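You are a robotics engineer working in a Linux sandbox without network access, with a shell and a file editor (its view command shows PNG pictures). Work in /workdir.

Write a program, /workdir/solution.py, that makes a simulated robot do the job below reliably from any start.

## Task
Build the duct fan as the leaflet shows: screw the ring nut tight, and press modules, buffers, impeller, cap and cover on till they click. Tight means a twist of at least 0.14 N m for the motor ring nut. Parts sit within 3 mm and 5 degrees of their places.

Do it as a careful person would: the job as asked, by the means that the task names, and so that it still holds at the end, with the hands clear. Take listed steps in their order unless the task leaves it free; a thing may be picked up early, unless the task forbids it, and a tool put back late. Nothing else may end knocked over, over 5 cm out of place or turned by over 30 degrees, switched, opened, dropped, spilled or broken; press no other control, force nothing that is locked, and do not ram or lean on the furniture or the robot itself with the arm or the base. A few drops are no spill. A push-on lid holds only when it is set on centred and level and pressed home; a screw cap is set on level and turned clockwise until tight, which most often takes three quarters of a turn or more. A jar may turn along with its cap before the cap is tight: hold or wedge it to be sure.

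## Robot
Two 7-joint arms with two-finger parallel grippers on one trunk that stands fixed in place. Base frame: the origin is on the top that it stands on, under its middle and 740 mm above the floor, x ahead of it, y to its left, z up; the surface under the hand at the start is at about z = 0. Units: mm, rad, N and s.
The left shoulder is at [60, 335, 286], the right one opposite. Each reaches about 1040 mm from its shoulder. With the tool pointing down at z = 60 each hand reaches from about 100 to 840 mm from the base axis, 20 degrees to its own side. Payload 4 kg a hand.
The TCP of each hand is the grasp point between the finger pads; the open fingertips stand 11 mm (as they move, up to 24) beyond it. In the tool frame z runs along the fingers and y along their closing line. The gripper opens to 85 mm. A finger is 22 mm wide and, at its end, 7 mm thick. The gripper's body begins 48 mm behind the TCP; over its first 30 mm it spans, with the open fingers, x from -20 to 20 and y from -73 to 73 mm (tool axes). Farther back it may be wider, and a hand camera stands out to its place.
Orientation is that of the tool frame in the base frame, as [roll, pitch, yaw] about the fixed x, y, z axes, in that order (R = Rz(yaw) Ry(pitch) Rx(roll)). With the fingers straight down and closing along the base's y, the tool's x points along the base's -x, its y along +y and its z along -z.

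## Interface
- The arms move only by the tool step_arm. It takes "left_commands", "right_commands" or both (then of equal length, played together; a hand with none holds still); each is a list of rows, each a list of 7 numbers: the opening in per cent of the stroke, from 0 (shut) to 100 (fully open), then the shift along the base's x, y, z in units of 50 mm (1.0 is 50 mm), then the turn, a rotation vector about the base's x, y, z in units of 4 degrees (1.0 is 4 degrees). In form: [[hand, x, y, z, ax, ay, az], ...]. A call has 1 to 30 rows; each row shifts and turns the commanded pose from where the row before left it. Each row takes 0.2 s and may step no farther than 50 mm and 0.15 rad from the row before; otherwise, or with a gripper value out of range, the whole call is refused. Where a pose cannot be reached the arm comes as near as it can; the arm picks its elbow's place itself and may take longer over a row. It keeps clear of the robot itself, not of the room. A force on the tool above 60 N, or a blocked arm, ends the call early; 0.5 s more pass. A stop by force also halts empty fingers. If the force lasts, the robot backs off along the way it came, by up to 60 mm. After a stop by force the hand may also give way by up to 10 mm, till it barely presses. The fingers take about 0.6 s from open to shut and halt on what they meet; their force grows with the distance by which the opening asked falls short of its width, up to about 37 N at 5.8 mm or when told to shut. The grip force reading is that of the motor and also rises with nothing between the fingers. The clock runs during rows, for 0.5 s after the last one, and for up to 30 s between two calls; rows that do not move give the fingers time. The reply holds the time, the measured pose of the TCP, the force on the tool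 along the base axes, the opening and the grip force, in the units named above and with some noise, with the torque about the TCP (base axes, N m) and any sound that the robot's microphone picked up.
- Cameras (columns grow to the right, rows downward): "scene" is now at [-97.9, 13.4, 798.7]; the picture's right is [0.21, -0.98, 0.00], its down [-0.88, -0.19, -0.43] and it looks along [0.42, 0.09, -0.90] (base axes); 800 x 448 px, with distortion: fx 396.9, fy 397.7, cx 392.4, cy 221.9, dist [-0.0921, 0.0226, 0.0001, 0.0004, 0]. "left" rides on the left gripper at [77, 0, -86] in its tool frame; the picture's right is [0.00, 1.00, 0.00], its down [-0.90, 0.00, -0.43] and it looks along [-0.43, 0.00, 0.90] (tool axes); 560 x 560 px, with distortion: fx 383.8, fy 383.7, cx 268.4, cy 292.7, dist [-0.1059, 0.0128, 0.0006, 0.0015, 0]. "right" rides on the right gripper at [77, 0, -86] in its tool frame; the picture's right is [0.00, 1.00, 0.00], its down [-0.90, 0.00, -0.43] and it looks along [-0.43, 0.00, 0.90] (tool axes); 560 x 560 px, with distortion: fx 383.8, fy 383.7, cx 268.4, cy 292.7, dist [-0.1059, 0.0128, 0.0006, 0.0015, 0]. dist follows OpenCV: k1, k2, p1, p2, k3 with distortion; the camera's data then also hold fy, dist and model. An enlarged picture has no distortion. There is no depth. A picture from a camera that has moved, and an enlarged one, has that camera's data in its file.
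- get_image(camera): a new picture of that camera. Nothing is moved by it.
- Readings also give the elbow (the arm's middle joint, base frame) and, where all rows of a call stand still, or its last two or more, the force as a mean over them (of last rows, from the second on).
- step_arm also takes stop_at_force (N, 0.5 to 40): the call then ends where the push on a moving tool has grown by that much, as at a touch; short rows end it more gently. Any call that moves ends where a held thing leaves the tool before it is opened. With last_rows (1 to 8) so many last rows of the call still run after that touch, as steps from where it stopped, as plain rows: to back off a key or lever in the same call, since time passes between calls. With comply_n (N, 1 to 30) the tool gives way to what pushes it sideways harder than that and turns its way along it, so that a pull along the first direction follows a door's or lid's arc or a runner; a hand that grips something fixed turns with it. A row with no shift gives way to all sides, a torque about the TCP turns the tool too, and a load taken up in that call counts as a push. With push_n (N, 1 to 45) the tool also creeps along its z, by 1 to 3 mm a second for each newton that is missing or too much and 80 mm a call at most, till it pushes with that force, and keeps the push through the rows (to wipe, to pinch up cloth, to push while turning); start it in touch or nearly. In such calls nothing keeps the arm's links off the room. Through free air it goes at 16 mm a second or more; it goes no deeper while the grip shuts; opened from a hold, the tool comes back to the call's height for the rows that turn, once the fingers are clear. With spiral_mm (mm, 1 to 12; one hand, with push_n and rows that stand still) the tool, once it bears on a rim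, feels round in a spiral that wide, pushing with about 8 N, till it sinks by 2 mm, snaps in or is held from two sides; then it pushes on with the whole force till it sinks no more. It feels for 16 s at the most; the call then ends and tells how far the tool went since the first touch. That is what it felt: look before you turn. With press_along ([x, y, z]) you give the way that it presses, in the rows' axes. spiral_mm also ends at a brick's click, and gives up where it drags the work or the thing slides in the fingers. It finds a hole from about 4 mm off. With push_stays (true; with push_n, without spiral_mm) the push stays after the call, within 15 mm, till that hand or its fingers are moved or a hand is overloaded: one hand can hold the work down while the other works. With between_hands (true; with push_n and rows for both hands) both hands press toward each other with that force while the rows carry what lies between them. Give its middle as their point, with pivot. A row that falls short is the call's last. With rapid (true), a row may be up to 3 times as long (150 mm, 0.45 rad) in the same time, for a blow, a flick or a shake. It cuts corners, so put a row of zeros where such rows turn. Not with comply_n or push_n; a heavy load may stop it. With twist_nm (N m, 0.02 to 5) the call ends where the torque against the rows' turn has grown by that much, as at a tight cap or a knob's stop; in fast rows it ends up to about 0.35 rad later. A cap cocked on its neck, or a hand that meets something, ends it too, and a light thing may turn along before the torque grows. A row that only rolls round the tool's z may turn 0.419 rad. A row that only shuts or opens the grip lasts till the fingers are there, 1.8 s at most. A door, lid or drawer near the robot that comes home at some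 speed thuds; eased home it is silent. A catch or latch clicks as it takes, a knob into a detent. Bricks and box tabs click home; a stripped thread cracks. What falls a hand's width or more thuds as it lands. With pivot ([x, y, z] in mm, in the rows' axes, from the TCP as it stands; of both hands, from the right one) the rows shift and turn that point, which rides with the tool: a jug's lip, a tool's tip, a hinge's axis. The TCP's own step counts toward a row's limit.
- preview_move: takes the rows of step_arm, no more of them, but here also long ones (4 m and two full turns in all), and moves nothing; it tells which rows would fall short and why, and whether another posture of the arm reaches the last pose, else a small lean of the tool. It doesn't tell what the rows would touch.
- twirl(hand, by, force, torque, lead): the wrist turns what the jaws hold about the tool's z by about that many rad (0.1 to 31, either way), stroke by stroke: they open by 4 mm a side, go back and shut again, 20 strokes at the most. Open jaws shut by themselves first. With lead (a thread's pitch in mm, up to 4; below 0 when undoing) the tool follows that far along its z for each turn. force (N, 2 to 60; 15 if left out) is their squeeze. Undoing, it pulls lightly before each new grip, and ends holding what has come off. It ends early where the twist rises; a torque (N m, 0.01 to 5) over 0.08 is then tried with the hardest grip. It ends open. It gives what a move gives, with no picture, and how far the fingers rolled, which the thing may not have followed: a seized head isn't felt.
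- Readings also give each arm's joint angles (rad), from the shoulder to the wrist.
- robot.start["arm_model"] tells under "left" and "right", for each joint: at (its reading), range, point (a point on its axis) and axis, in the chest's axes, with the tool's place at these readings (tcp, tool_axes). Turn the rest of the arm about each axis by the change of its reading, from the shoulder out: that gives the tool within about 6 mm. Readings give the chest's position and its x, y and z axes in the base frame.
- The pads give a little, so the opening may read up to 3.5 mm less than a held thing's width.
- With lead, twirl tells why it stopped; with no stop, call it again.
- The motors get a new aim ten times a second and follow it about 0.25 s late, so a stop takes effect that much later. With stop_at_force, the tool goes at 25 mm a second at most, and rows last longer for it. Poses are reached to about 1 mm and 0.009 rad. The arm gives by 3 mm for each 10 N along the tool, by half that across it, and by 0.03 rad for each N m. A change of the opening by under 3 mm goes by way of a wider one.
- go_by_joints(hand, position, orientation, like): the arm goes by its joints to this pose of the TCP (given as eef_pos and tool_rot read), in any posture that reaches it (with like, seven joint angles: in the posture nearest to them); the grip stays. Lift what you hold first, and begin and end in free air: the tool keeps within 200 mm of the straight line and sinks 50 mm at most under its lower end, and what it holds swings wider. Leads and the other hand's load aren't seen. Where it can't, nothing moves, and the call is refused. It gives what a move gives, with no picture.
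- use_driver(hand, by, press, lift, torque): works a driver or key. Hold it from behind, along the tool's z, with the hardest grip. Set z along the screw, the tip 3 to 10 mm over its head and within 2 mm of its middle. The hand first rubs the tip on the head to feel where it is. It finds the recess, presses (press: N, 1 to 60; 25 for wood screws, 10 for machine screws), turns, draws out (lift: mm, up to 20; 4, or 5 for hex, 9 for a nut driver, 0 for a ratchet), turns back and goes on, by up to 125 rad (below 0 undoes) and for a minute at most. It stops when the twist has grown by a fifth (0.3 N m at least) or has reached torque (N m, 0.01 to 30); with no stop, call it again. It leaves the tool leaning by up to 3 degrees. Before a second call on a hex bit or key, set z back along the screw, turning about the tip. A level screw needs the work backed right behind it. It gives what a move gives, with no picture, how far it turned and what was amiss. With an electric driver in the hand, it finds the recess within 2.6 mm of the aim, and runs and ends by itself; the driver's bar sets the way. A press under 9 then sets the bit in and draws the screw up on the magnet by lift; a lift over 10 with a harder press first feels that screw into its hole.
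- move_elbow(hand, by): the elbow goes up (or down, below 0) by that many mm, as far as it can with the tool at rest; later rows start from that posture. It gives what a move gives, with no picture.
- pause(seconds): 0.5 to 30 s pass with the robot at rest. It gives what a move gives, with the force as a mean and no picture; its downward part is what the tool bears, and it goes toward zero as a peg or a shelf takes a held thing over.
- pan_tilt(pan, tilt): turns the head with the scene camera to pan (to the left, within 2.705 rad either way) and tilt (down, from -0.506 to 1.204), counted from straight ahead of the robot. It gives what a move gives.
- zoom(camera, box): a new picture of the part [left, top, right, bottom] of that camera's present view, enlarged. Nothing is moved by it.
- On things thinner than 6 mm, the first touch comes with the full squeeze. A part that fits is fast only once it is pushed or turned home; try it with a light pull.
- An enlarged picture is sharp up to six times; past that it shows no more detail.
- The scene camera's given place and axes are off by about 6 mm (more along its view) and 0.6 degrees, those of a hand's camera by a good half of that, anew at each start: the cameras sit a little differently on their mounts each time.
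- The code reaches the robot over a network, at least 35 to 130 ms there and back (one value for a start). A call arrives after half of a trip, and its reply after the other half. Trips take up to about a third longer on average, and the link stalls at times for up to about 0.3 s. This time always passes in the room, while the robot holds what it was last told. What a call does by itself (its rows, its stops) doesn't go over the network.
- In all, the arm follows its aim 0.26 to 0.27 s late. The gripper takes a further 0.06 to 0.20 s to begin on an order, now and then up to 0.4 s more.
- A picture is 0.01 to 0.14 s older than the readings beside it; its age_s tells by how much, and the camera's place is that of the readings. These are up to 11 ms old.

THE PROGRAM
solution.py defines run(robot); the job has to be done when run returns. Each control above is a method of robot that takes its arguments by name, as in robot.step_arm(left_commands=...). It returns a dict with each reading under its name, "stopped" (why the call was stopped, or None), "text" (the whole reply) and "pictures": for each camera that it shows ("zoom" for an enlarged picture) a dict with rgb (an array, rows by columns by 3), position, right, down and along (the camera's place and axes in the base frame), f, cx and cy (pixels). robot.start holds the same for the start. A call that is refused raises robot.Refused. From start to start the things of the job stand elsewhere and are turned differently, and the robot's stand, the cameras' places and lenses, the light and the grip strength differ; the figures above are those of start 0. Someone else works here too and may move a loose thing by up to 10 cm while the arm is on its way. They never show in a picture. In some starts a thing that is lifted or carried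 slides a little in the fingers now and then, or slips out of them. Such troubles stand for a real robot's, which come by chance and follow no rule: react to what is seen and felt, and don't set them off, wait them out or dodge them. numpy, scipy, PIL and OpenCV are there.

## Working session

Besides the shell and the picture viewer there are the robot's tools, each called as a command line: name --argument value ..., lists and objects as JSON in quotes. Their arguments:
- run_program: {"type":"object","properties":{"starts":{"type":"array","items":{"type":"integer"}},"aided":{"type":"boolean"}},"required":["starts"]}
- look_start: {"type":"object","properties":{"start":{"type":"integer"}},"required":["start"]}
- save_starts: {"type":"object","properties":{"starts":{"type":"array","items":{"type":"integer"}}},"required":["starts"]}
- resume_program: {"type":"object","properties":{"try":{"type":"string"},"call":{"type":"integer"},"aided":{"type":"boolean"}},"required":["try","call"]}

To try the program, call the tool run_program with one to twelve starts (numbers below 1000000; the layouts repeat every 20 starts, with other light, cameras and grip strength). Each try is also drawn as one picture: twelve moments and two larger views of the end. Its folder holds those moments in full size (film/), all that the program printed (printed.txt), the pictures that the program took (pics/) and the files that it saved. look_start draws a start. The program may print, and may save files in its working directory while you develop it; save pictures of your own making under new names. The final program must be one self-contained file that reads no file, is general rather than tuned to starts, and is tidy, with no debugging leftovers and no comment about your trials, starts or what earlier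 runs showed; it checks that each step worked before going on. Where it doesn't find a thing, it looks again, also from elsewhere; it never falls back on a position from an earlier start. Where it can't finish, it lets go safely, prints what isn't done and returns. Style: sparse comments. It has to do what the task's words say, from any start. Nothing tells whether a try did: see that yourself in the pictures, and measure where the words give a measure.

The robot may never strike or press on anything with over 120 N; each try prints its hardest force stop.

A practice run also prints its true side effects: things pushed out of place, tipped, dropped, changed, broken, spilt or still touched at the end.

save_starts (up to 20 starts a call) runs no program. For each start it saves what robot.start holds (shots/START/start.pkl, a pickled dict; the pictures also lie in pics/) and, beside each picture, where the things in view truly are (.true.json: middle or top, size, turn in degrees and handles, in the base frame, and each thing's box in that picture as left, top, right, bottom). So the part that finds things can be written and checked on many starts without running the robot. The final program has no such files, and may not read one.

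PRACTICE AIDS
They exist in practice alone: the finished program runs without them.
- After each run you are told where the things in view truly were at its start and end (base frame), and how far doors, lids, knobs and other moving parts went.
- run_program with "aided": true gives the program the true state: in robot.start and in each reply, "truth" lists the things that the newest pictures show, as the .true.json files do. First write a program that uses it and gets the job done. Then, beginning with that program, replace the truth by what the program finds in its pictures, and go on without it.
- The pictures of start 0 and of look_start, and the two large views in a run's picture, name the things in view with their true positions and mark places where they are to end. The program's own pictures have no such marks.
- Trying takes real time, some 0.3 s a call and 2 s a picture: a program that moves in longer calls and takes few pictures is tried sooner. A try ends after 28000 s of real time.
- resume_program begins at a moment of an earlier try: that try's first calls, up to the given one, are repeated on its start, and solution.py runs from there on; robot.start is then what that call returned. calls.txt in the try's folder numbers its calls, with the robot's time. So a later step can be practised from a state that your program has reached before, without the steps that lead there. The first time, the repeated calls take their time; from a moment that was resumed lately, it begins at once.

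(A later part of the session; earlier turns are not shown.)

```bash
cd /workdir; awk -F'[][ ]+' '$2>=225' runs/041_start135/log.txt | grep -v -E 'zoom|pause' | cut -c1-250 | head -90
```

```text
[ 225 t= 532.8 cpu=   53]     step_arm right {'rows': '1 open 34 d [0. 0. 0.] r [0. 0. 0.]'} -> pos [ 301.2 -608.   123.9] F [-1.1 -1.3  0.1] Tz 0.01 open 33.5 q3/7 -0.012 1.141  
[ 226 t= 537.2 cpu=   53]     go_by_joints right {'hand': 'right', 'position': '[ 340. -637.  138.]'} -> pos [ 340.6 -637.2  137.6] F [-0.3  0.4  1. ] Tz 0.02 open 33.5 q3/7 -0.038 2.374  
[ 227 t= 537.2 cpu=   53]     preview right every row is in reach
[ 227 t= 537.2 cpu=   53] TAKE timer module right cost 0.7 width 18 opening 34 tool lean 0 held lean 0 [ 0.   -0.   34.05]
[ 228 t= 541.8 cpu=   53]     step_arm right {'stop_at_force': 5, 'rows': '19 open 34 d [  0.     0.   -73.93] r [0. 0. 0.]'} -> pos [ 339.7 -636.9   64.2] F [0.1 0.1 0.5] Tz 0.04 open 33.5 q3/7 -0.038 2.358  
[ 230 t= 543.0 cpu=   53]     step_arm right {'rows': '2 open 34 d [-0.08 -0.28  0.01] r [-0.   -0.   -0.11]'} -> pos [ 339.7 -636.9   64.3] F [-0.3  0.1  0. ] Tz 0.01 open 33.5 q3/7 -0.038 2.36  
[ 231 t= 545.3 cpu=   53]     step_arm right {'stop_at_force': 4, 'rows': '8 open 34 d [  0.   0. -30.] r [0. 0. 0.]'} -> pos [ 340.6 -637.2   33.6] F [ 0.1 -0.1  1.5] Tz 0.01 open 33.5 q3/7 -0.016 2.375  
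[ 232 t= 546.5 cpu=   53]     step_arm right {'rows': '1 open 0 d [0. 0. 0.] r [0. 0. 0.]'} -> pos [ 340.7 -637.4   33.9] F [-0.1  0.8  0.8] Tz 0.0 open 18.2 q3/7 -0.016 2.375  
[ 232 t= 546.5 cpu=   53] = taken sup 0.79 ev 72 d036_take_timer_module
[ 233 t= 548.4 cpu=   53]     step_arm right {'rows': '6 open 0 d [  0.     0.   115.07] r [ 0.  0. -0.]'} -> pos [ 340.9 -637.   149.2] F [ 0.   1.4 -0.5] Tz -0.02 open 18.2 q3/7 -0.044 2.372  
[ 233 t= 548.4 cpu=   53] MEASURE_LOAD 
[ 234 t= 548.4 cpu=   53] = load timer module sup 0.79 ev 68 d037_load_timer_module in tool [ 0.95 -0.64 33.9 ] 0.0 alt 0.79/0.80 [-0.09 -0.01  0.18] 0.1 mid [ 340.2  -637.4   126.74] lean 0.3 err [-0.8  -1.4  -0.26] true tilt 0
[ 234 t= 548.4 cpu=   53] AIM 
[ 235 t= 554.0 cpu=   53]     go_by_joints right {'hand': 'right', 'position': '[276. -58. 162.]'} -> pos [275.4 -57.4 162.2] F [-0.3 -0.6  0.6] Tz -0.01 open 18.2 q3/7 -0.056 2.218  
[ 236 t= 556.6 cpu=   53]     step_arm right {'stop_at_force': 4, 'rows': '10 open 0 d [  0.    0.  -37.8] r [ 0. -0.  0.]'} -> pos [275.5 -58.  123.8] F [-0.2  0.  -0.1] Tz 0.02 open 18.2 q3/7 -0.059 2.206  
[ 236 t= 556.6 cpu=   53] MEASURE_LOAD 
[ 237 t= 556.6 cpu=   53] = load timer module sup 0.72 ev 58 d038_load_timer_module in tool [ 0.94 -0.62 33.9 ] 0.0 alt 0.72/0.73 [-0.32  0.01  0.43] 0.0 mid [274.76 -58.43 101.28] lean 0.1 err [-0.24 -0.43  0.28] true tilt 0
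[ 237 t= 556.6 cpu=   53] MEASURE_HOUSING 
[ 238 t= 556.6 cpu=   54] = housing True right sup 0.54 ev 64 d039_housing [ 274.62 -125.73   -0.08] [ 0.01  0.   -0.15] [[275.0, -125.0, 44.0]]
[ 239 t= 559.4 cpu=   54]     step_arm right {'stop_at_force': 4, 'rows': '6 open 0 d [  0.13  -0.28 -11.92] r [ 0.   -0.   -0.02]'} -> pos [275.3 -57.7 111.8] F [-0.9 -0.3  0.1] Tz 0.04 open 18.2 q3/7 -0.061 2.201  
[ 239 t= 559.4 cpu=   54] INSERT 
[ 240 t= 561.2 cpu=   54]     step_arm right {'stop_at_force': 4, 'rows': '9 open 0 d [  0.     0.   -12.97] r [ 0. -0. -0.]'} -> pos [275.5 -57.8 106.2] F [ 0.  -0.5  0.8] Tz 0.01 open 18.2 q3/7 -0.061 2.199 STOP  6 (right hand): touch 
[ 241 t= 563.4 cpu=   54]     step_arm right {'push_n': 10, 'spiral_mm': 3, 'rows': '6 open 0 d [0. 0. 0.] r [0. 0. 0.]'} -> pos [275.4 -57.8 102.4] F [ 0.  -0.1  2. ] Tz 0.02 open 18.2 q3/7 -0.061 2.187 STOP  6 (right hand): it sank and bears again,
[ 242 t= 564.4 cpu=   54]     step_arm right {'rows': '1 open 26 d [0. 0. 0.] r [0. 0. 0.]'} -> pos [275.3 -57.8 102.3] F [0.3 0.1 0. ] Tz -0.02 open 25.5 q3/7 -0.059 2.187  
[ 242 t= 564.4 cpu=   54] CHECK_FIT 
[ 243 t= 565.5 cpu=   54]     step_arm right {'rows': '2 open 26 d [ 0.    0.   36.43] r [-0. -0.  0.]'} -> pos [275.  -58.1 138.6] F [ 0.  -0.2 -0.6] Tz 0.02 open 25.5 q3/7 -0.079 2.192  
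[ 243 t= 565.5 cpu=   54] MEASURE_HOUSING 
[ 244 t= 565.5 cpu=   54] = housing True right sup 0.51 ev 66 d040_housing [ 274.24 -125.42   -0.29] [ 0.01 -0.   -0.05] [[275.0, -125.0, 44.0]]
[ 245 t= 565.5 cpu=   54] = check timer module seen True latched True sup 0.81 ev 69 d041_check_timer_module [-0.51 -0.01  0.18] 0.2 mid [274.78 -58.39  79.26] lean 0.2 err [-0.22 -0.39 -0.74] true tilt 0
[ 245 t= 565.5 cpu=   54] FIT_ONE ============================== rubber buffer MB 386
[ 246 t= 571.8 cpu=   54]     go_by_joints right {'hand': 'right', 'position': '[ 313. -532.  390.]'} -> pos [ 313.2 -532.1  390.1] F [ 0.   0.7 -0.2] Tz 0.01 open 25.5 q3/7 0.188 0.546  
[ 246 t= 571.8 cpu=   54] INSPECT rubber buffer
[ 247 t= 574.5 cpu=   54]     go_by_joints left {'hand': 'left', 'position': '[232. 143. 128.]'} -> pos [231.8 143.4 127.7] F [ 0.   0.2 -0.5] Tz 0.0 open 77.1 q3/7 -0.03 -0.353  
[ 250 t= 577.7 cpu=   55]     go_by_joints left {'hand': 'left', 'position': '[251. 269. 128.]'} -> pos [249.9 269.5 127.8] F [-0.2  0.  -0.5] Tz 0.02 open 77.1 q3/7 0.0 -0.068  
[ 252 t= 578.9 cpu=   55] = inspected True left rubber buffer sup 0.76 ev 40 d042_inspect_rubber_buffer mid [257.61 196.14  11.61] lean 65.3 err [-54.39 546.14  -5.39] true tilt 0
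[ 252 t= 578.9 cpu=   56] best_grasp 0.4 s
[ 252 t= 578.9 cpu=   57] best_grasp 1.9 s
[ 253 t= 583.0 cpu=   57]     step_arm left {'rows': '2 open 77 d [0.   0.   4.52] r [0. 0. 0.]'} -> pos [250.3 269.1 132.3] F [ 0.5  0.2 -0.8] Tz 0.0 open 77.1 q3/7 0.0 -0.072  
[ 254 t= 585.6 cpu=   57]     go_by_joints left {'hand': 'left', 'position': '[379. 287. 390.]'} -> pos [379.6 287.7 390.6] F [-0.1 -0.1 -0.1] Tz -0.01 open 77.1 q3/7 0.047 0.028  
[ 254 t= 585.6 cpu=   57] INSPECT cover
[ 255 t= 589.7 cpu=   58]     go_by_joints right {'hand': 'right', 'position': '[308.  47. 308.]'} -> pos [307.8  47.2 307.2] F [-1.2 -0.2 -0.3] Tz 0.01 open 25.5 q3/7 -0.037 0.225  
[ 258 t= 592.8 cpu=   58]     go_by_joints right {'hand': 'right', 'position': '[308.  46. 397.]'} -> pos [307.5  45.4 397.8] F [ 0.1  0.5 -0.5] Tz -0.01 open 25.5 q3/7 -0.044 0.133  
[ 259 t= 595.2 cpu=   58]     go_by_joints right {'hand': 'right', 'position': '[163. 160. 360.]'} -> pos [162.9 160.1 360.3] F [-0.5  0.3  0.2] Tz 0.01 open 25.5 q3/7 -0.017 0.065  
[ 261 t= 596.4 cpu=   58] = inspected True right cover sup 0.67 ev 123 d043_inspect_cover mid [156.57 153.4   44.  ] lean 0.0 err [-0.43 -0.6  -1.  ] true tilt 0
[ 261 t= 596.4 cpu=   59] best_grasp 1.0 s
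[ 262 t= 602.6 cpu=   59]     go_by_joints right {'hand': 'right', 'position': '[ 329. -143.  162.]'} -> pos [ 328.8 -143.8  162.5] F [-0.3 -0.8  0.4] Tz 0.01 open 25.5 q3/7 -0.047 1.34  
[ 263 t= 603.7 cpu=   59] MEASURE_HOUSING 
[ 264 t= 603.7 cpu=   60] = housing True right sup 0.55 ev 109 d044_housing [ 273.82 -125.39   -0.06] [ 0.01  0.01 -0.06] [[275.0, -125.0, 44.0]]
[ 265 t= 605.3 cpu=   60]     step_arm right {'rows': '1 open 60 d [0. 0. 0.] r [0. 0. 0.]'} -> pos [ 328.8 -143.7  161.5] F [ 0.  -0.1  0. ] Tz 0.01 open 59.6 q3/7 -0.047 1.339  
[ 266 t= 611.5 cpu=   60]     go_by_joints right {'hand': 'right', 'position': '[157. 153. 134.]'} -> pos [156.6 153.4 133.5] F [-0.3  0.5 -0.5] Tz 0.01 open 59.6 q3/7 0.016 -0.454  
[ 267 t= 611.5 cpu=   60]     preview right every row is in reach
[ 267 t= 611.5 cpu=   60] TAKE cover right cost 1.6 width 44 opening 60 tool lean 0 held lean 0 [ 0.    0.   81.74]
[ 268 t= 613.2 cpu=   60]     step_arm right {'stop_at_force': 5, 'rows': '4 open 60 d [  0.     0.   -13.01] r [ 0. -0. -0.]'} -> pos [156.4 153.5 120.1] F [-0.4  0.6  0.1] Tz 0.04 open 59.6 q3/7 0.014 -0.454  
[ 270 t= 614.5 cpu=   60]     step_arm right {'rows': '2 open 60 d [-0.    0.08  0.02] r [-0.02  0.02  0.04]'} -> pos [156.5 153.7 120.6] F [0.3 0.2 0. ] Tz -0.01 open 59.6 q3/7 0.014 -0.454  
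[ 271 t= 616.7 cpu=   60]     step_arm right {'stop_at_force': 4, 'rows': '8 open 60 d [  0.   0. -30.] r [ 0. -0.  0.]'} -> pos [156.9 153.2  90.4] F [ 0.4 -0.5 -0.3] Tz 0.01 open 59.6 q3/7 0.012 -0.454  
[ 272 t= 618.5 cpu=   60]     step_arm right {'rows': '1 open 0 d [0. 0. 0.] r [0. 0. 0.]'} -> pos [156.8 153.3  90.5] F [ 0.6 -0.3 -0.1] Tz 0.03 open 42.2 q3/7 0.01 -0.452  
[ 272 t= 618.5 cpu=   60] = taken sup 0.66 ev 46 d045_take_cover
[ 273 t= 620.1 cpu=   60]     step_arm right {'rows': '5 open 0 d [  0.     0.   106.21] r [ 0. -0.  0.]'} -> pos [156.2 153.7 196.6] F [ 0.   0.4 -1.3] Tz 0.02 open 42.2 q3/7 0.003 -0.461  
[ 273 t= 620.1 cpu=   60] MEASURE_LOAD 
[ 274 t= 620.1 cpu=   60] = load cover sup 0.62 ev 36 d046_load_cover in tool [ 0.91 -0.79 81.48] 0.0 alt 0.62/0.63 [ 0.02 -0.04 -0.02] 0.0 mid [156.04 153.6  150.36] lean 0.2 err [-0.96 -0.4  -0.64] true tilt 0
[ 274 t= 620.1 cpu=   60] PUT_ASIDE 
[ 274 t= 620.1 cpu=   65] put_aside TROUBLE the right arm cannot get there
[ 274 t= 620.1 cpu=   65] PRINT Trying again: the right arm cannot get there.
[ 274 t= 620.1 cpu=   65] PUT_ASIDE 
[ 274 t= 620.1 cpu=   69] put_aside TROUBLE the right arm cannot get there
[ 274 t= 620.1 cpu=   69] PRINT Trying again: the right arm cannot get there.
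[ 274 t= 620.1 cpu=   69] PUT_ASIDE 
[ 274 t= 620.1 cpu=   72] put_aside TROUBLE the right arm cannot get there
[ 274 t= 620.1 cpu=   72] PRINT Trying again: the right arm cannot get there.
[ 274 t= 620.1 cpu=   72] PUT_ASIDE 
[ 274 t= 620.1 cpu=   75] put_aside TROUBLE the right arm cannot get there
[ 274 t= 620.1 cpu=   75] PRINT Trying again: the right arm cannot get there.
[ 274 t= 620.1 cpu=   75] PUT_ASIDE 
[ 274 t= 620.1 cpu=   79] put_aside TROUBLE the right arm cannot get there
[ 274 t= 620.1 cpu=   79] PRINT Trying again: the right arm cannot get there.
[ 274 t= 620.1 cpu=   79] PUT_ASIDE 
[ 274 t= 620.1 cpu=   82] put_aside TROUBLE the right arm cannot get there
[ 274 t= 620.1 cpu=   82] PRINT Trying again: the right arm cannot get there.
[ 274 t= 620.1 cpu=   82] PUT_ASIDE 
[ 274 t= 620.1 cpu=   85] put_aside TROUBLE the right arm cannot get there
[ 274 t= 620.1 cpu=   85] PRINT Trying again: the right arm cannot get there.
[ 274 t= 620.1 cpu=   85] PUT_ASIDE 
[ 274 t= 620.1 cpu=   88] put_aside TROUBLE the right arm cannot get there
[ 274 t= 620.1 cpu=   88] PRINT Trying again: the right arm cannot get there.
[ 274 t= 620.1 cpu=   88] PUT_ASIDE 
[ 274 t= 620.1 cpu=   91] put_aside TROUBLE the right arm cannot get there
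[ 274 t= 620.1 cpu=   91] PRINT Trying again: the right arm cannot get there.
[ 274 t= 620.1 cpu=   91] PUT_ASIDE 
[ 274 t= 620.1 cpu=   94] put_aside TROUBLE the right arm cannot get there
[ 274 t= 620.1 cpu=   94] PRINT Trying again: the right arm cannot get there.
```

```bash
cd /workdir; awk -F'[][ ]+' '$2>=262' runs/041_start128/log.txt | grep -v -E 'pause' | cut -c1-170 | grep -v -E 'PUT_ASIDE|TROUBLE the left|PRINT' | head -120
```

```text
[ 263 t= 580.3 cpu=   51]     zoom {'camera': 'left', 'box': [204, 117, 338, 251]}
[ 264 t= 583.2 cpu=   51]     go_by_joints left {'hand': 'left', 'position': '[  85. -104.  127.]'} -> pos [  84.3 -104.4  127.6] F [ 0.5  0.6 -0.5] Tz 0.01 open 26.0 q3/
[ 266 t= 584.3 cpu=   51]     zoom {'camera': 'left', 'box': [204, 117, 339, 252]}
[ 266 t= 584.3 cpu=   51] = inspected True left rubber buffer sup 0.76 ev 127 d042_inspect_rubber_buffer mid [ 79.44 -96.62   7.9 ] lean 0.0 err [-0.56  0.38 -0.1 ] true 
[ 266 t= 584.3 cpu=   52] best_grasp 1.2 s
[ 267 t= 586.8 cpu=   52]     step_arm left {'rows': '1 open 34 d [0. 0. 0.] r [0. 0. 0.]'} -> pos [  84.3 -104.4  127.7] F [ 0.3  0.4 -0.1] Tz -0.02 open 34.1 q3/7 -0.02
[ 268 t= 588.5 cpu=   52]     go_by_joints left {'hand': 'left', 'position': '[ 84. -99. 140.]'} -> pos [ 84.4 -99.4 140. ] F [ 0.8  0.8 -0.6] Tz 0.0 open 34.1 q3/7 -0.00
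[ 269 t= 588.5 cpu=   52]     preview left every row is in reach
[ 269 t= 588.5 cpu=   52] TAKE rubber buffer left cost 6.2 width 18 opening 34 tool lean 16 held lean 16 [ 3.31  0.   30.58]
[ 270 t= 593.2 cpu=   52]     step_arm left {'stop_at_force': 5, 'rows': '20 open 34 d [  0.    0.  -79.8] r [ 0.  0. -0.]'} -> pos [ 84.6 -99.6  59.3] F [-0.6  0.6 -0.5]
[ 271 t= 593.2 cpu=   52]     zoom {'camera': 'left', 'box': [227, 236, 320, 330]}
[ 271 t= 593.2 cpu=   52] take TROUBLE the rubber buffer is no longer where it was
[ 271 t= 593.2 cpu=   52] = taken sup 0.03 ev -38 d043_take_rubber_buffer
[ 272 t= 594.9 cpu=   52]     step_arm left {'rows': '4 open 34 d [ 0.    0.   80.91] r [-0.  0. -0.]'} -> pos [ 84.4 -99.2 142.2] F [-0.1  0.2  0.2] Tz -0.03 open 34.1 q
[ 272 t= 594.9 cpu=   52] INSPECT rubber buffer
[ 273 t= 596.0 cpu=   53]     go_by_joints left {'hand': 'left', 'position': '[  87. -100.  127.]'} -> pos [  86.9 -100.9  126.9] F [-0.3 -0.9  1.5] Tz 0.02 open 34.1 q3/
[ 275 t= 597.1 cpu=   53]     zoom {'camera': 'left', 'box': [205, 121, 336, 252]}
[ 276 t= 600.1 cpu=   53]     go_by_joints left {'hand': 'left', 'position': '[ 86. -92. 127.]'} -> pos [ 86.4 -92.3 127.2] F [0.1 0.5 0.4] Tz 0.0 open 34.1 q3/7 0.019 -1
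[ 278 t= 601.2 cpu=   53]     zoom {'camera': 'left', 'box': [208, 119, 339, 250]}
[ 278 t= 601.2 cpu=   54] = inspected False left rubber buffer sup 0.07 ev -52 d044_inspect_rubber_buffer mid [ 79.44 -96.62   7.9 ] lean 0.0 err [-31.56 -80.62  -0.1 ] t
[ 278 t= 601.2 cpu=   54] OVERVIEW 
[ 279 t= 603.5 cpu=   54]     step_arm left {'rows': '2 open 34 d [ 0.    0.   13.61] r [-0. -0. -0.]'} -> pos [ 86.2 -92.3 140.2] F [0.1 0.5 1.1] Tz 0.01 open 34.1 q3/7 
[ 280 t= 609.2 cpu=   54]     go_by_joints left {'hand': 'left', 'position': '[312. 531. 390.]'} -> pos [312.4 531.5 390.1] F [-0.5 -0.7  0.2] Tz 0.01 open 34.1 q3/7 0.18
[ 281 t= 610.7 cpu=   54]     pan_tilt {'pan': 0.0, 'tilt': 1.15}
[ 282 t= 610.7 cpu=   54]     get_image {'camera': 'scene'}
[ 283 t= 610.7 cpu=   54]     zoom {'camera': 'scene', 'box': [397, 200, 671, 353]}
[ 284 t= 610.7 cpu=   54]     zoom {'camera': 'scene', 'box': [190, 200, 464, 353]}
[ 285 t= 610.7 cpu=   54]     zoom {'camera': 'scene', 'box': [9, 200, 278, 350]}
[ 286 t= 610.7 cpu=   54]     zoom {'camera': 'scene', 'box': [376, 59, 655, 215]}
[ 287 t= 610.7 cpu=   54]     zoom {'camera': 'scene', 'box': [197, 59, 475, 215]}
[ 288 t= 610.7 cpu=   54]     zoom {'camera': 'scene', 'box': [38, 61, 313, 215]}
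[ 288 t= 610.7 cpu=   56] COLLECT 6  () ['rubber buffer']
[ 288 t= 610.7 cpu=   56]   loose impeller mid [ 489.76 -183.62   21.07] lean 0.0 err [ 0.76 -0.62  0.07] true tilt 0
[ 288 t= 610.7 cpu=   56]   loose shaft cap mid [140.1   85.94   7.  ] lean 0.0 err [-0.9  -0.06 -1.  ] true tilt 0
[ 288 t= 610.7 cpu=   56]   loose cover mid [236.59 446.12  44.12] lean 0.1 err [ 0.59  3.12 -0.88] true tilt 0
[ 288 t= 610.7 cpu=   56]   loose air guide ring mid [492.65 317.49  27.56] lean 0.1 err [ 2.65  2.49 -0.44] true tilt 0
[ 288 t= 610.7 cpu=   56]   loose rubber buffer mid [ 495.09 -297.11   16.9 ] lean 0.0 err [ 1.09 -1.11 -0.1 ] true tilt 0
[ 288 t= 610.7 cpu=   56]   loose rubber buffer mid [ 183.21 -159.39    9.26] lean 87.5 err [-0.79 -1.39  1.26] true tilt 90
[ 288 t= 610.7 cpu=   56]   loose rubber buffer mid [ 208.11 -140.27   16.9 ] lean 0.0 err [ 0.11 -1.27 -0.1 ] true tilt 0
[ 288 t= 610.7 cpu=   56] COLLECT 6  (False,) ['rubber buffer']
[ 289 t= 616.1 cpu=   56]     pan_tilt {'pan': np.float64(-1.582174058984061), 'tilt': 1.15}
[ 290 t= 619.6 cpu=   56]     go_by_joints right {'hand': 'right', 'position': '[197.   7. 227.]'} -> pos [196.5   7.7 227.1] F [-1.5 -0.3 -0.1] Tz -0.01 open 26.1 q3/7 -
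[ 292 t= 620.7 cpu=   56]     zoom {'camera': 'right', 'box': [0, 0, 486, 486]}
[ 292 t= 620.7 cpu=   57] COLLECT 1  (False,) []
[ 292 t= 620.7 cpu=   57]   loose rubber buffer mid [ -34.56 -351.26   10.9 ] lean 107.8 err [-218.56 -193.26    2.9 ] true tilt 90
[ 293 t= 624.9 cpu=   57]     go_by_joints right {'hand': 'right', 'position': '[ 379. -288.  390.]'} -> pos [ 379.  -287.7  390. ] F [ 0.2 -0.5  0.3] Tz 0.0 open 26.1 q3
[ 293 t= 624.9 cpu=   57] INSPECT rubber buffer
[ 294 t= 624.9 cpu=   57]    REFUSED go_by_joints {'hand': 'left', 'position': '[ 135. -206.  148.]'} go_by_joints was refused: it found no way there; nothing moved
[ 295 t= 635.8 cpu=   57]     go_by_joints left {'hand': 'left', 'position': '[ 142. -215.  148.]'} -> pos [ 142.1 -215.1  148.2] F [0.1 0.1 0. ] Tz -0.02 open 34.1 q3/7 
[ 297 t= 636.9 cpu=   57]     zoom {'camera': 'left', 'box': [99, 149, 192, 243]}
[ 298 t= 647.0 cpu=   57]     go_by_joints left {'hand': 'left', 'position': '[ 135. -206.  148.]'} -> pos [ 134.8 -206.3  147.4] F [0.4 0.1 0.1] Tz 0.03 open 34.1 q3/7 0
[ 300 t= 648.1 cpu=   57]     zoom {'camera': 'left', 'box': [347, 148, 441, 241]}
[ 300 t= 648.1 cpu=   58] = inspected False left rubber buffer sup 0.20 ev -24 d045_inspect_rubber_buffer mid [ -34.56 -351.26   10.9 ] lean 107.8 err [-218.56 -193.26   
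[ 300 t= 648.1 cpu=   58] COLLECT 1  (False,) ['rubber buffer']
[ 301 t= 652.5 cpu=   58]     go_by_joints left {'hand': 'left', 'position': '[446. 214. 229.]'} -> pos [445.5 214.  229.6] F [0.1 0.3 0.1] Tz -0.01 open 34.1 q3/7 0.023 
[ 303 t= 653.6 cpu=   58]     zoom {'camera': 'left', 'box': [0, 0, 455, 455]}
[ 303 t= 653.6 cpu=   59] COLLECT 1  (False,) []
[ 303 t= 653.6 cpu=   59]   loose rubber buffer mid [278.4  586.73  10.55] lean 103.9 err [167.4  602.73   2.55] true tilt 0
[ 303 t= 653.6 cpu=   59] INSPECT rubber buffer
[ 304 t= 657.3 cpu=   59]     go_by_joints left {'hand': 'left', 'position': '[286. 584. 130.]'} -> pos [285.6 584.3 130. ] F [ 0.2  0.  -0.6] Tz 0.01 open 34.1 q3/7 0.00
[ 306 t= 658.5 cpu=   59]     zoom {'camera': 'left', 'box': [207, 119, 338, 250]}
[ 307 t= 662.1 cpu=   59]     go_by_joints left {'hand': 'left', 'position': '[281. 594. 130.]'} -> pos [281.3 594.3 130.3] F [-0.2 -0.2  0.4] Tz 0.02 open 34.1 q3/7 0.04
[ 309 t= 663.2 cpu=   59]     zoom {'camera': 'left', 'box': [206, 120, 337, 251]}
[ 310 t= 666.7 cpu=   60]     go_by_joints left {'hand': 'left', 'position': '[196. 556. 174.]'} -> pos [195.7 555.  174.3] F [1.  0.5 0.8] Tz 0.01 open 34.1 q3/7 -0.012 
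[ 312 t= 667.8 cpu=   60]     zoom {'camera': 'left', 'box': [343, 135, 450, 243]}
[ 313 t= 671.0 cpu=   60]     go_by_joints left {'hand': 'left', 'position': '[417. 581. 138.]'} -> pos [417.  580.7 137.9] F [0.7 0.2 0.3] Tz 0.03 open 34.1 q3/7 0.0 -1.
[ 315 t= 672.1 cpu=   60]     zoom {'camera': 'left', 'box': [96, 139, 202, 245]}
[ 315 t= 672.1 cpu=   62] = inspected False left rubber buffer sup 0.22 ev -40 d046_inspect_rubber_buffer mid [278.4  586.73  10.55] lean 103.9 err [167.4  602.73   2.55]
[ 315 t= 672.1 cpu=   64] COLLECT 1  (False,) ['rubber buffer']
[ 316 t= 677.4 cpu=   64]     step_arm left {'rows': '2 open 34 d [0.   0.   7.14] r [0. 0. 0.]'} -> pos [416.9 581.7 145.4] F [-0.1  0.6  0.2] Tz -0.04 open 34.1 q3/7 0.
[ 317 t= 680.3 cpu=   64]     go_by_joints left {'hand': 'left', 'position': '[312. 531. 390.]'} -> pos [312.1 530.8 390.2] F [ 0.8  0.2 -0.3] Tz -0.01 open 34.1 q3/7 -0.
[ 318 t= 683.8 cpu=   64]     go_by_joints right {'hand': 'right', 'position': '[228. 350. 211.]'} -> pos [227.5 350.8 210.8] F [-0.4 -0.6 -1. ] Tz 0.0 open 26.1 q3/7 -0.
[ 320 t= 684.9 cpu=   64]     zoom {'camera': 'right', 'box': [0, 0, 480, 480]}
[ 320 t= 684.9 cpu=   65] COLLECT 1  (False,) []
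[ 320 t= 684.9 cpu=   65]   loose rubber buffer mid [270.64 361.26  19.3 ] lean 101.3 err [159.64 377.26  11.3 ] true tilt 0
[ 321 t= 689.5 cpu=   65]     go_by_joints right {'hand': 'right', 'position': '[ 379. -288.  390.]'} -> pos [ 379.3 -287.7  390.1] F [-0.3  0.2 -0.1] Tz 0.0 open 26.1 q3
[ 321 t= 689.5 cpu=   65] INSPECT rubber buffer
[ 322 t= 692.1 cpu=   65]     go_by_joints left {'hand': 'left', 'position': '[279. 363. 139.]'} -> pos [278.1 362.5 138.6] F [0.4 0.  0.1] Tz -0.01 open 34.1 q3/7 0.0 -0
[ 324 t= 693.3 cpu=   65]     zoom {'camera': 'left', 'box': [203, 117, 338, 251]}
[ 325 t= 695.8 cpu=   66]     go_by_joints left {'hand': 'left', 'position': '[297. 330. 191.]'} -> pos [297.2 329.  190.9] F [-0.1  0.7 -0.9] Tz 0.01 open 34.1 q3/7 -0.0
[ 327 t= 696.9 cpu=   66]     zoom {'camera': 'left', 'box': [218, 139, 322, 243]}
[ 327 t= 696.9 cpu=   66] = inspected False left rubber buffer sup 0.00 ev -1 d047_inspect_rubber_buffer mid [270.64 361.26  19.3 ] lean 101.3 err [159.64 377.26  11.3 ] 
[ 327 t= 696.9 cpu=   67] COLLECT 1  (False,) []
[ 327 t= 696.9 cpu=   67]   loose rubber buffer mid [307.11 382.28  19.3 ] lean 101.3 err [196.11 398.28  11.3 ] true tilt 0
[ 327 t= 696.9 cpu=   67] INSPECT rubber buffer
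[ 328 t= 700.0 cpu=   67]     go_by_joints left {'hand': 'left', 'position': '[312. 376. 139.]'} -> pos [312.8 376.  137.9] F [-0.3  0.3  0.5] Tz -0.02 open 34.1 q3/7 -0.
[ 330 t= 701.1 cpu=   67]     zoom {'camera': 'left', 'box': [205, 117, 341, 252]}
[ 331 t= 703.0 cpu=   67]     go_by_joints left {'hand': 'left', 'position': '[332. 441. 130.]'} -> pos [331.7 441.9 130.3] F [-0.3  0.2 -0.8] Tz 0.01 open 34.1 q3/7 0.00
[ 333 t= 704.1 cpu=   67]     zoom {'camera': 'left', 'box': [330, 114, 469, 253]}
[ 333 t= 704.1 cpu=   68] = inspected True left rubber buffer sup 0.48 ev 25 d048_inspect_rubber_buffer mid [316.04 398.54  19.39] lean 77.8 err [205.04 414.54  11.39] tr
[ 333 t= 704.1 cpu=   70] best_grasp 1.8 s
[ 333 t= 704.1 cpu=   79] best_grasp 9.3 s
[ 333 t= 704.1 cpu=   79] INSPECT cover
[ 334 t= 718.6 cpu=   79]     go_by_joints left {'hand': 'left', 'position': '[234. 524. 355.]'} -> pos [234.2 523.9 355.2] F [ 0.1  0.3 -0.2] Tz 0.0 open 34.1 q3/7 0.021
[ 336 t= 719.7 cpu=   79]     zoom {'camera': 'left', 'box': [222, 67, 456, 302]}
[ 337 t= 722.9 cpu=   79]     go_by_joints left {'hand': 'left', 'position': '[369. 404. 332.]'} -> pos [369.3 404.4 331.7] F [ 0.2 -0.7 -0.7] Tz -0.03 open 34.1 q3/7 -0.
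[ 339 t= 724.0 cpu=   79]     zoom {'camera': 'left', 'box': [226, 58, 463, 295]}
[ 339 t= 724.0 cpu=   80] = inspected True left cover sup 0.71 ev 161 d049_inspect_cover mid [236.07 443.48  44.  ] lean 0.0 err [ 0.07  0.48 -1.  ] true tilt 0
[ 339 t= 724.0 cpu=   81] best_grasp 1.0 s
[ 340 t= 728.7 cpu=   81]     go_by_joints left {'hand': 'left', 'position': '[380. 146. 164.]'} -> pos [379.8 145.7 163.7] F [-0.1  0.4  0. ] Tz -0.01 open 34.1 q3/7 -0.
[ 341 t= 729.8 cpu=   81] MEASURE_HOUSING 
[ 342 t= 729.8 cpu=   81]     zoom {'camera': 'left', 'box': [110, 0, 552, 442]}
[ 342 t= 729.8 cpu=   82] = housing True left sup 0.56 ev 99 d050_housing [324.82 126.29  -0.07] [-0.01 -0.02 -0.11] [[325.0, 126.0, 44.0]]
[ 343 t= 731.5 cpu=   82]     step_arm left {'rows': '1 open 60 d [0. 0. 0.] r [0. 0. 0.]'} -> pos [379.8 145.8 163.7] F [ 0.1  1.3 -0.5] Tz -0.01 open 59.8 q3/7 -0.042 1
[ 344 t= 736.3 cpu=   82]     go_by_joints left {'hand': 'left', 'position': '[243. 447. 137.]'} -> pos [242.7 447.5 137.1] F [-0.2 -0.8 -0.2] Tz 0.04 open 59.8 q3/7 0.02
[ 345 t= 736.3 cpu=   82]     preview left every row is in reach
[ 345 t= 736.3 cpu=   82] TAKE cover left cost 7.9 width 44 opening 60 tool lean 24 held lean 24 [26.44 -0.   78.12]
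[ 346 t= 737.9 cpu=   82]     step_arm left {'stop_at_force': 5, 'rows': '4 open 60 d [  0.     0.   -15.49] r [ 0. -0. -0.]'} -> pos [242.5 447.5 121.2] F [ 0.5 -0.1 -0.
[ 347 t= 737.9 cpu=   82]     zoom {'camera': 'left', 'box': [0, 0, 560, 560]}
[ 348 t= 739.1 cpu=   82]     step_arm left {'rows': '2 open 60 d [-0.21 -0.15  0.08] r [ 0.02 -0.03 -0.05]'} -> pos [242.3 446.6 121.6] F [ 0.3  0.9 -1.2] Tz 0.0 open 59
[ 349 t= 741.3 cpu=   82]     step_arm left {'stop_at_force': 4, 'rows': '8 open 60 d [  0.   0. -30.] r [-0. -0.  0.]'} -> pos [242.3 446.5  89.8] F [ 0.4 -1.5 -0.1] Tz 
[ 350 t= 743.1 cpu=   82]     step_arm left {'rows': '1 open 0 d [0. 0. 0.] r [0. 0. 0.]'} -> pos [242.7 446.   90.9] F [-0.4  0.2  4.4] Tz 0.09 open 42.2 q3/7 0.026 0.03
[ 350 t= 743.1 cpu=   82] = taken sup 0.55 ev 38 d051_take_cover
[ 351 t= 744.7 cpu=   82]     step_arm left {'rows': '5 open 0 d [  0.     0.   106.41] r [ 0. -0. -0.]'} -> pos [241.7 445.6 197.3] F [-0.2  0.3 -0.7] Tz -0.02 open 42.2
[ 351 t= 744.7 cpu=   82] MEASURE_LOAD 
[ 352 t= 744.7 cpu=   82]     zoom {'camera': 'left', 'box': [0, 0, 560, 560]}
[ 352 t= 744.7 cpu=   83] = load cover sup 0.57 ev 30 d052_load_cover in tool [25.64  0.55 77.32] 23.9 alt 0.32/0.57 [-0.02 -0.02 -0.38] 0.2 mid [234.99 442.09 150.79] le
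[ 352 t= 744.7 cpu=  113] fit_one TROUBLE the rubber buffer could not be fitted
```

```bash
cd /workdir; python3 dev/mont.py /tmp/m.jpg 1 900 runs/041_start135/d042_*.jpg runs/041_start128/d048_*.jpg 2>&1 | tail -1; ls runs/041_start128 | grep -E '^d04|^d05'; cat dev/mont.py; ls runs/041_start128/pics | tail -50 | tr '\n' ' '
```

```text
d040_housing.jpg
d041_check_timer_module.jpg
d042_inspect_rubber_buffer.jpg
d043_take_rubber_buffer.jpg
d044_inspect_rubber_buffer.jpg
d045_inspect_rubber_buffer.jpg
d046_inspect_rubber_buffer.jpg
d047_inspect_rubber_buffer.jpg
d048_inspect_rubber_buffer.jpg
d049_inspect_cover.jpg
d050_housing.jpg
d051_take_cover.jpg
d052_load_cover.jpg
import sys,glob
from PIL import Image,ImageDraw
def mont(files,out,cols=4,size=480):
    ims=[Image.open(f).convert('RGB') for f in files]
    w=size;h=int(size*max(i.height/i.width for i in ims))
    W=Image.new('RGB',(cols*w,((len(ims)+cols-1)//cols)*h))
    for k,(i,f) in enumerate(zip(ims,files)):
        i=i.resize((w,int(w*i.height/i.width)),Image.LANCZOS)
        ImageDraw.Draw(i).text((3,3),f.split('/')[-1],fill=(255,255,0))
        W.paste(i,((k%cols)*w,(k//cols)*h))
    W.save(out)
if __name__=='__main__':
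    mont(sys.argv[4:],sys.argv[1],int(sys.argv[2]),int(sys.argv[3]))
322_scene.json 322_scene.png 323_zoom.json 323_zoom.png 324_zoom.json 324_zoom.png 325_zoom.json 325_zoom.png 326_zoom.json 326_zoom.png 327_zoom.json 327_zoom.png 328_zoom.json 328_zoom.png 332_zoom.json 332_zoom.png 337_zoom.json 337_zoom.png 341_zoom.json 341_zoom.png 344_zoom.json 344_zoom.png 347_zoom.json 347_zoom.png 350_zoom.json 350_zoom.png 353_zoom.json 353_zoom.png 356_zoom.json 356_zoom.png 362_zoom.json 362_zoom.png 366_zoom.json 366_zoom.png 369_zoom.json 369_zoom.png 372_zoom.json 372_zoom.png 375_zoom.json 375_zoom.png 378_zoom.json 378_zoom.png 382_zoom.json 382_zoom.png 385_zoom.json 385_zoom.png 390_zoom.json 390_zoom.png 395_zoom.json 395_zoom.png 
```

```bash
cd /workdir; P=runs/041_start128/pics; python3 dev/mont.py /tmp/m2.jpg 3 460 $P/332_zoom.png $P/344_zoom.png $P/362_zoom.png $P/322_scene.png $P/324_zoom.png $P/337_zoom.png
```

```text
(no output)
```

View /tmp/m2.jpg

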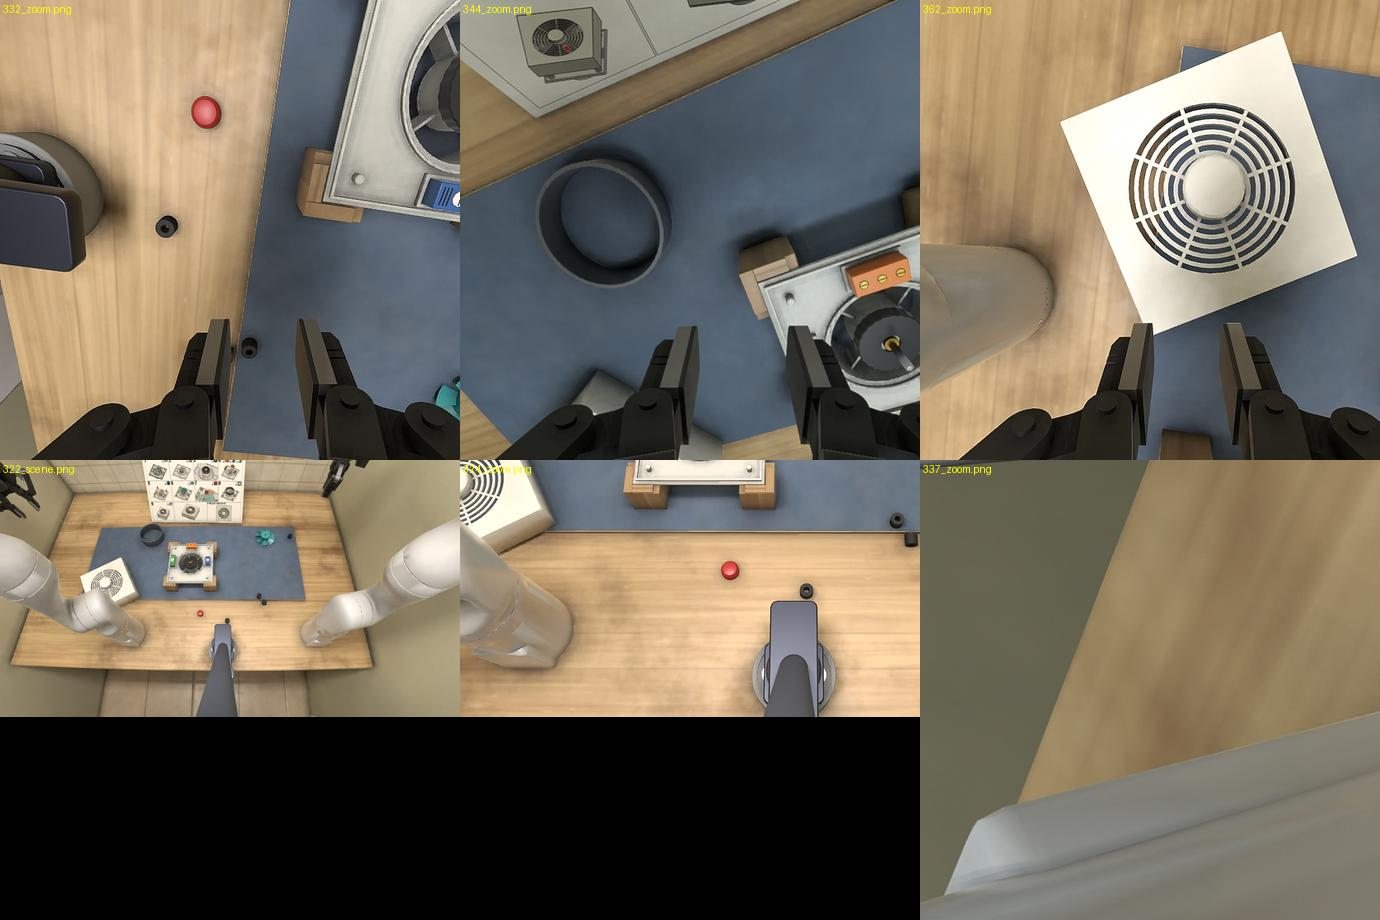

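View /tmp/m.jpg

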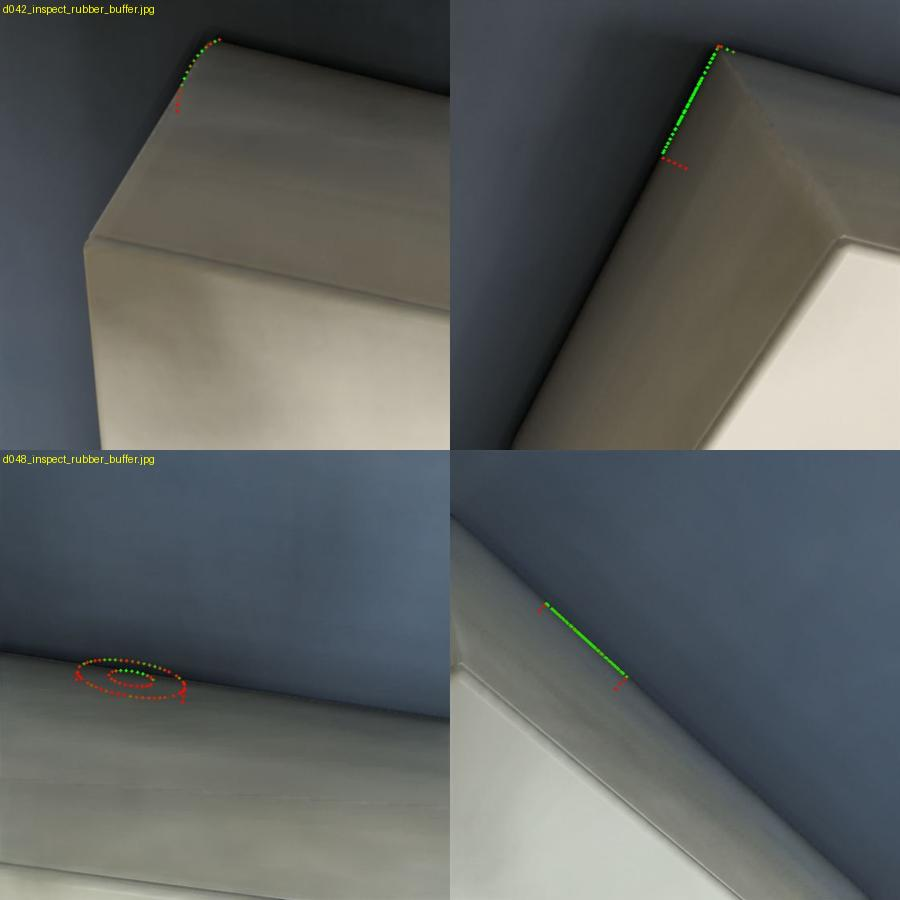

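```bash
cd /workdir; cat dev/lib.py dev/an_survey.py; awk -F'[][ ]+' '$2>=42 && $2<=75' runs/041_start135/log.txt | grep -E 'COLLECT|loose|zoom|go_by' | cut -c1-170; grep -E 'calibrated' runs/041_start128/log.txt runs/041_start135/log.txt
```

```text
import sys,glob,pickle,time,json,os
import numpy as np, cv2
from PIL import Image
np.set_printoptions(precision=2,suppress=True,linewidth=170)
src=''.join(open(f).read() for f in sorted(glob.glob('/workdir/src/[a-z]_*.py')))
open('/tmp/fan.py','w').write(src) if not os.path.exists('/tmp/fan.py') or open('/tmp/fan.py').read()!=src else 0
sys.path.insert(0,'/tmp')
import fan
from fan import *
def rgb(p): return cv2.imdecode(p['rgb'],1)
def unpack(p,corr=np.eye(4),width=85.):
    v=View(rgb(p),p['nominal']@corr,p['f'],p['centre'])
    if p.get('tool') is not None: v.screens=[(fingers(width),p['tool'])]
    return v
def sheet(ims,cols,size=280,out='/workdir/pics/m1.png',labels=None):
    h=int(round(size*ims[0].shape[0]/ims[0].shape[1]))
    ims=[cv2.resize(i if i.ndim==3 else np.dstack([i]*3),(size,h),interpolation=cv2.INTER_AREA) for i in ims]
    for i,l in zip(ims,labels or []): cv2.putText(i,str(l),(2,12),0,0.42,(255,255,0),1,cv2.LINE_AA)
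    while len(ims)%cols: ims.append(ims[0]*0)
    Image.fromarray(np.vstack([np.hstack(ims[i:i+cols]) for i in range(0,len(ims),cols)])).save(out)
def data(n): return pickle.load(open(sorted(glob.glob(f'/workdir/runs/*_start{n}/data.pkl'))[-1],'rb'))
KINDS={k.name:k for k in ORDER}

def draw(v):
    im=v.rgb.copy()
    for p,w in zip(*getattr(v,'dbg',([],[]))[:2]): cv2.circle(im,(int(p[0]*16),int(p[1]*16)),32,(255-int(255*w),int(255*w),0),-1,cv2.LINE_AA,4)
    return im
def housing_of(d): return frame((*[t for t in d['truth'] if t['name']=='fan housing'][0]['centre'][:2],0))
def kept(run): return pickle.load(open(glob.glob(f'/workdir/runs/{run}*/kept.pkl')[0],'rb'))
def kview(k):
    v=View(cv2.imdecode(k['rgb'],1),k['pose'],k['f'],k['centre'])
    v.screens=[(Shape(*[Solid(*s) for s in ss]),p) for ss,p in k['screens']]
    return v
def kind_of(name): return next(k for k in ORDER if name.endswith(k.name.replace(' ','_')))
def over(v,shape,pose):
    fit(shape,pose,[v],[0.7],np.full(6,1e-5)); return draw(v)
import sys; sys.path.insert(0,'/workdir/dev')
from tplan import *
from an_cal import zooms, raw
import re
def first_survey(run):
    n=int(run.split('start')[1]); w,T=world_of(n%20)
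    zs=zooms(run); on=False; files=[]; last={}
    for l in open(run+'/log.txt'):
        m=re.search(r"go_by_joints (\w+) .*q3/7 \S+ (\S+)",l)
        if m and not files: last[m[1]]=float(m[2])
        if '] SURVEY' in l: on=True
        m=re.match(r'\[ *(\d+).*zoom \{.camera.: .scene',l)
        if on and m: files.append(zs[int(m[1])])
        if len(files)==6: break
    for a in w.arms:
        poses=w.home(a)@spins(12); q=a.chain.inverse(poses)[0]; i=abs(q[:,6]-last[a.side]).argmin()
        a.pose=poses[i]; w.link.state[a.side+'_joint angles']=q[i]
    return w,T,[raw(f) for f in files]
if __name__=='__main__':
  for run in sys.argv[1:]:
    w,T,views=first_survey(run)
    s=w.survey_table(views); out=[]
    for kind in IMPELLER, TERMINAL, HUMIDITY, TIMER, CAP, COVER, RING, NUT, MOTOR, BUFFER:
        for k in range(len(kind.seats)+1):
            pose=s.find(kind,[],True)
            if pose is None: break
            m=carry(pose,kind.shape.middle)[0]
            d=min([length(m-t['centre']) for t in T if t['name'].startswith(N.get(kind.name,kind.name)) and 'centre' in t]+[999])
            out.append(f"{kind.name[:3] if kind is not BUFFER else 'b'}{'' if d<20 else '!GHOST'} {s.dbg:.2f}")
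            if d<20 or kind is BUFFER: s.strike_out(kind.shape,pose)
            else: break
    print(run[5:],*out,flush=True)
[  42 t=  96.7 cpu=   14]     zoom {'camera': 'right', 'box': [137, 52, 398, 313]}
[  43 t= 101.0 cpu=   16]     go_by_joints right {'hand': 'right', 'position': '[ 313. -532.  390.]'} -> pos [ 313.  -533.2  389.6] F [ 0.  -0.1  0.6] Tz 0.0 open 85.2 q3
[  46 t= 102.1 cpu=   16]     zoom {'camera': 'scene', 'box': [505, 203, 789, 362]}
[  47 t= 102.1 cpu=   16]     zoom {'camera': 'scene', 'box': [309, 203, 597, 364]}
[  48 t= 102.1 cpu=   16]     zoom {'camera': 'scene', 'box': [94, 203, 382, 364]}
[  49 t= 102.1 cpu=   16]     zoom {'camera': 'scene', 'box': [482, 70, 749, 219]}
[  50 t= 102.1 cpu=   16]     zoom {'camera': 'scene', 'box': [311, 69, 580, 219]}
[  51 t= 102.1 cpu=   16]     zoom {'camera': 'scene', 'box': [124, 69, 392, 219]}
[  51 t= 102.1 cpu=   25] COLLECT 6  () ['rubber buffer']
[  51 t= 102.1 cpu=   25]   loose impeller mid [ 421.04 -335.72   21.06] lean 0.0 err [-2.96  4.28  0.06] true tilt 0
[  51 t= 102.1 cpu=   25]   loose terminal block mid [ 533.86 -485.96   11.4 ] lean 0.0 err [-5.14  7.04 -0.6 ] true tilt 0
[  51 t= 102.1 cpu=   25]   loose humidity module mid [ 321.47 -504.64   20.36] lean 0.0 err [-0.53  7.36 -0.64] true tilt 0
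[  51 t= 102.1 cpu=   25]   loose timer module mid [ 266.79 -373.37   20.36] lean 0.0 err [ 0.79  4.63 -0.64] true tilt 0
[  51 t= 102.1 cpu=   25]   loose shaft cap mid [ 484.36 -121.44   16.  ] lean 0.0 err [-3.64 -0.44 -1.  ] true tilt 0
[  51 t= 102.1 cpu=   25]   loose cover mid [160.25 148.14  44.08] lean 0.0 err [ 3.25 -5.86 -0.92] true tilt 0
[  51 t= 102.1 cpu=   25]   loose air guide ring mid [437.89 139.34  27.52] lean 0.0 err [-2.11 -5.66 -0.48] true tilt 0
[  51 t= 102.1 cpu=   25]   loose ring nut mid [ 250.3 -252.9   15.6] lean 0.0 err [ 1.3  2.1 -0.4] true tilt 0
[  51 t= 102.1 cpu=   25]   loose motor mid [ 72.57 -80.14  39.26] lean 0.0 err [ 4.57 -1.14 -0.74] true tilt 0
[  51 t= 102.1 cpu=   25]   loose rubber buffer mid [ 401.74 -524.14   16.9 ] lean 0.0 err [-2.26  7.86 -0.1 ] true tilt 0
[  51 t= 102.1 cpu=   25]   loose rubber buffer mid [ 214.02 -356.91   16.9 ] lean 0.0 err [ 2.02  4.09 -0.1 ] true tilt 0
[  51 t= 102.1 cpu=   25]   loose rubber buffer mid [ 311.87 -345.99   16.9 ] lean 0.0 err [-0.13  4.01 -0.1 ] true tilt 0
[  52 t= 115.7 cpu=   25]     go_by_joints left {'hand': 'left', 'position': '[ 247. -360.  212.]'} -> pos [ 246.3 -360.7  213. ] F [-0.1  0.7  0.4] Tz 0.01 open 84.9 q3/
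[  54 t= 116.8 cpu=   25]     zoom {'camera': 'left', 'box': [89, 0, 560, 471]}
[  54 t= 116.8 cpu=   26] COLLECT 1  () ['rubber buffer']
[  55 t= 121.0 cpu=   26]     go_by_joints left {'hand': 'left', 'position': '[440. 140. 249.]'} -> pos [439.7 140.4 248.5] F [ 0.1  0.  -0.6] Tz 0.01 open 84.9 q3/7 0.0 
[  57 t= 122.1 cpu=   26]     zoom {'camera': 'left', 'box': [32, 0, 491, 458]}
[  57 t= 122.1 cpu=   28] COLLECT 1  () []
[  57 t= 122.1 cpu=   28]   loose rubber buffer mid [237.66 206.39  17.96] lean 90.3 err [-74.34 556.39   0.96] true tilt 0
[  58 t= 125.8 cpu=   28]     go_by_joints left {'hand': 'left', 'position': '[379. 287. 390.]'} -> pos [379.7 287.6 390.3] F [0.1 0.  0.7] Tz -0.02 open 84.9 q3/7 0.098 
[  60 t= 131.6 cpu=   28]     go_by_joints left {'hand': 'left', 'position': '[119. -59. 172.]'} -> pos [118.8 -58.5 172.2] F [0.2 0.4 0. ] Tz -0.05 open 84.9 q3/7 -0.044
[  62 t= 132.8 cpu=   28]     zoom {'camera': 'left', 'box': [220, 71, 457, 307]}
[  63 t= 138.4 cpu=   28]     go_by_joints left {'hand': 'left', 'position': '[ 75. -33. 174.]'} -> pos [ 74.7 -33.2 173.5] F [-0.1 -0.2  0.1] Tz 0.01 open 84.9 q3/7 -0.0
[  65 t= 139.5 cpu=   28]     zoom {'camera': 'left', 'box': [225, 66, 463, 303]}
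[  67 t= 145.2 cpu=   31]     go_by_joints left {'hand': 'left', 'position': '[ 72. -78. 141.]'} -> pos [ 71.7 -78.6 140.5] F [0.7 0.4 0.3] Tz 0.02 open 22.4 q3/7 -0.007 
[  70 t= 147.7 cpu=   31]     zoom {'camera': 'left', 'box': [170, 160, 357, 347]}
[  75 t= 154.5 cpu=   31]     zoom {'camera': 'left', 'box': [138, 191, 385, 438]}
runs/041_start128/log.txt:[  26 t=  54.6 cpu=   11] calibrated left [325.08 125.32   0.  ] [ 0.   0.  -0.1] 1.5296706409547538 [-1.96  5.13 -0.61] [-0.43 -0.01  0.16]
runs/041_start128/log.txt:[  45 t=  92.3 cpu=   18] calibrated right [325.6  124.81   0.  ] [ 0.    0.   -0.02] -0.5865926884508005 [-1.9   0.62  5.36] [0.1  0.18 0.06]
runs/041_start135/log.txt:[  23 t=  51.5 cpu=    9] calibrated left [ 275.29 -125.09    0.  ] [0.   0.   0.09] 1.2833855097546265 [1.85 1.55 0.79] [ 0.21 -0.02 -0.03]
runs/041_start135/log.txt:[  42 t=  96.7 cpu=   16] calibrated right [ 274.52 -125.62    0.  ] [ 0.    0.   -0.06] -0.3154419931148318 [-4.53 -1.14 -5.85] [ 0.26 -0.2   0.13]
```

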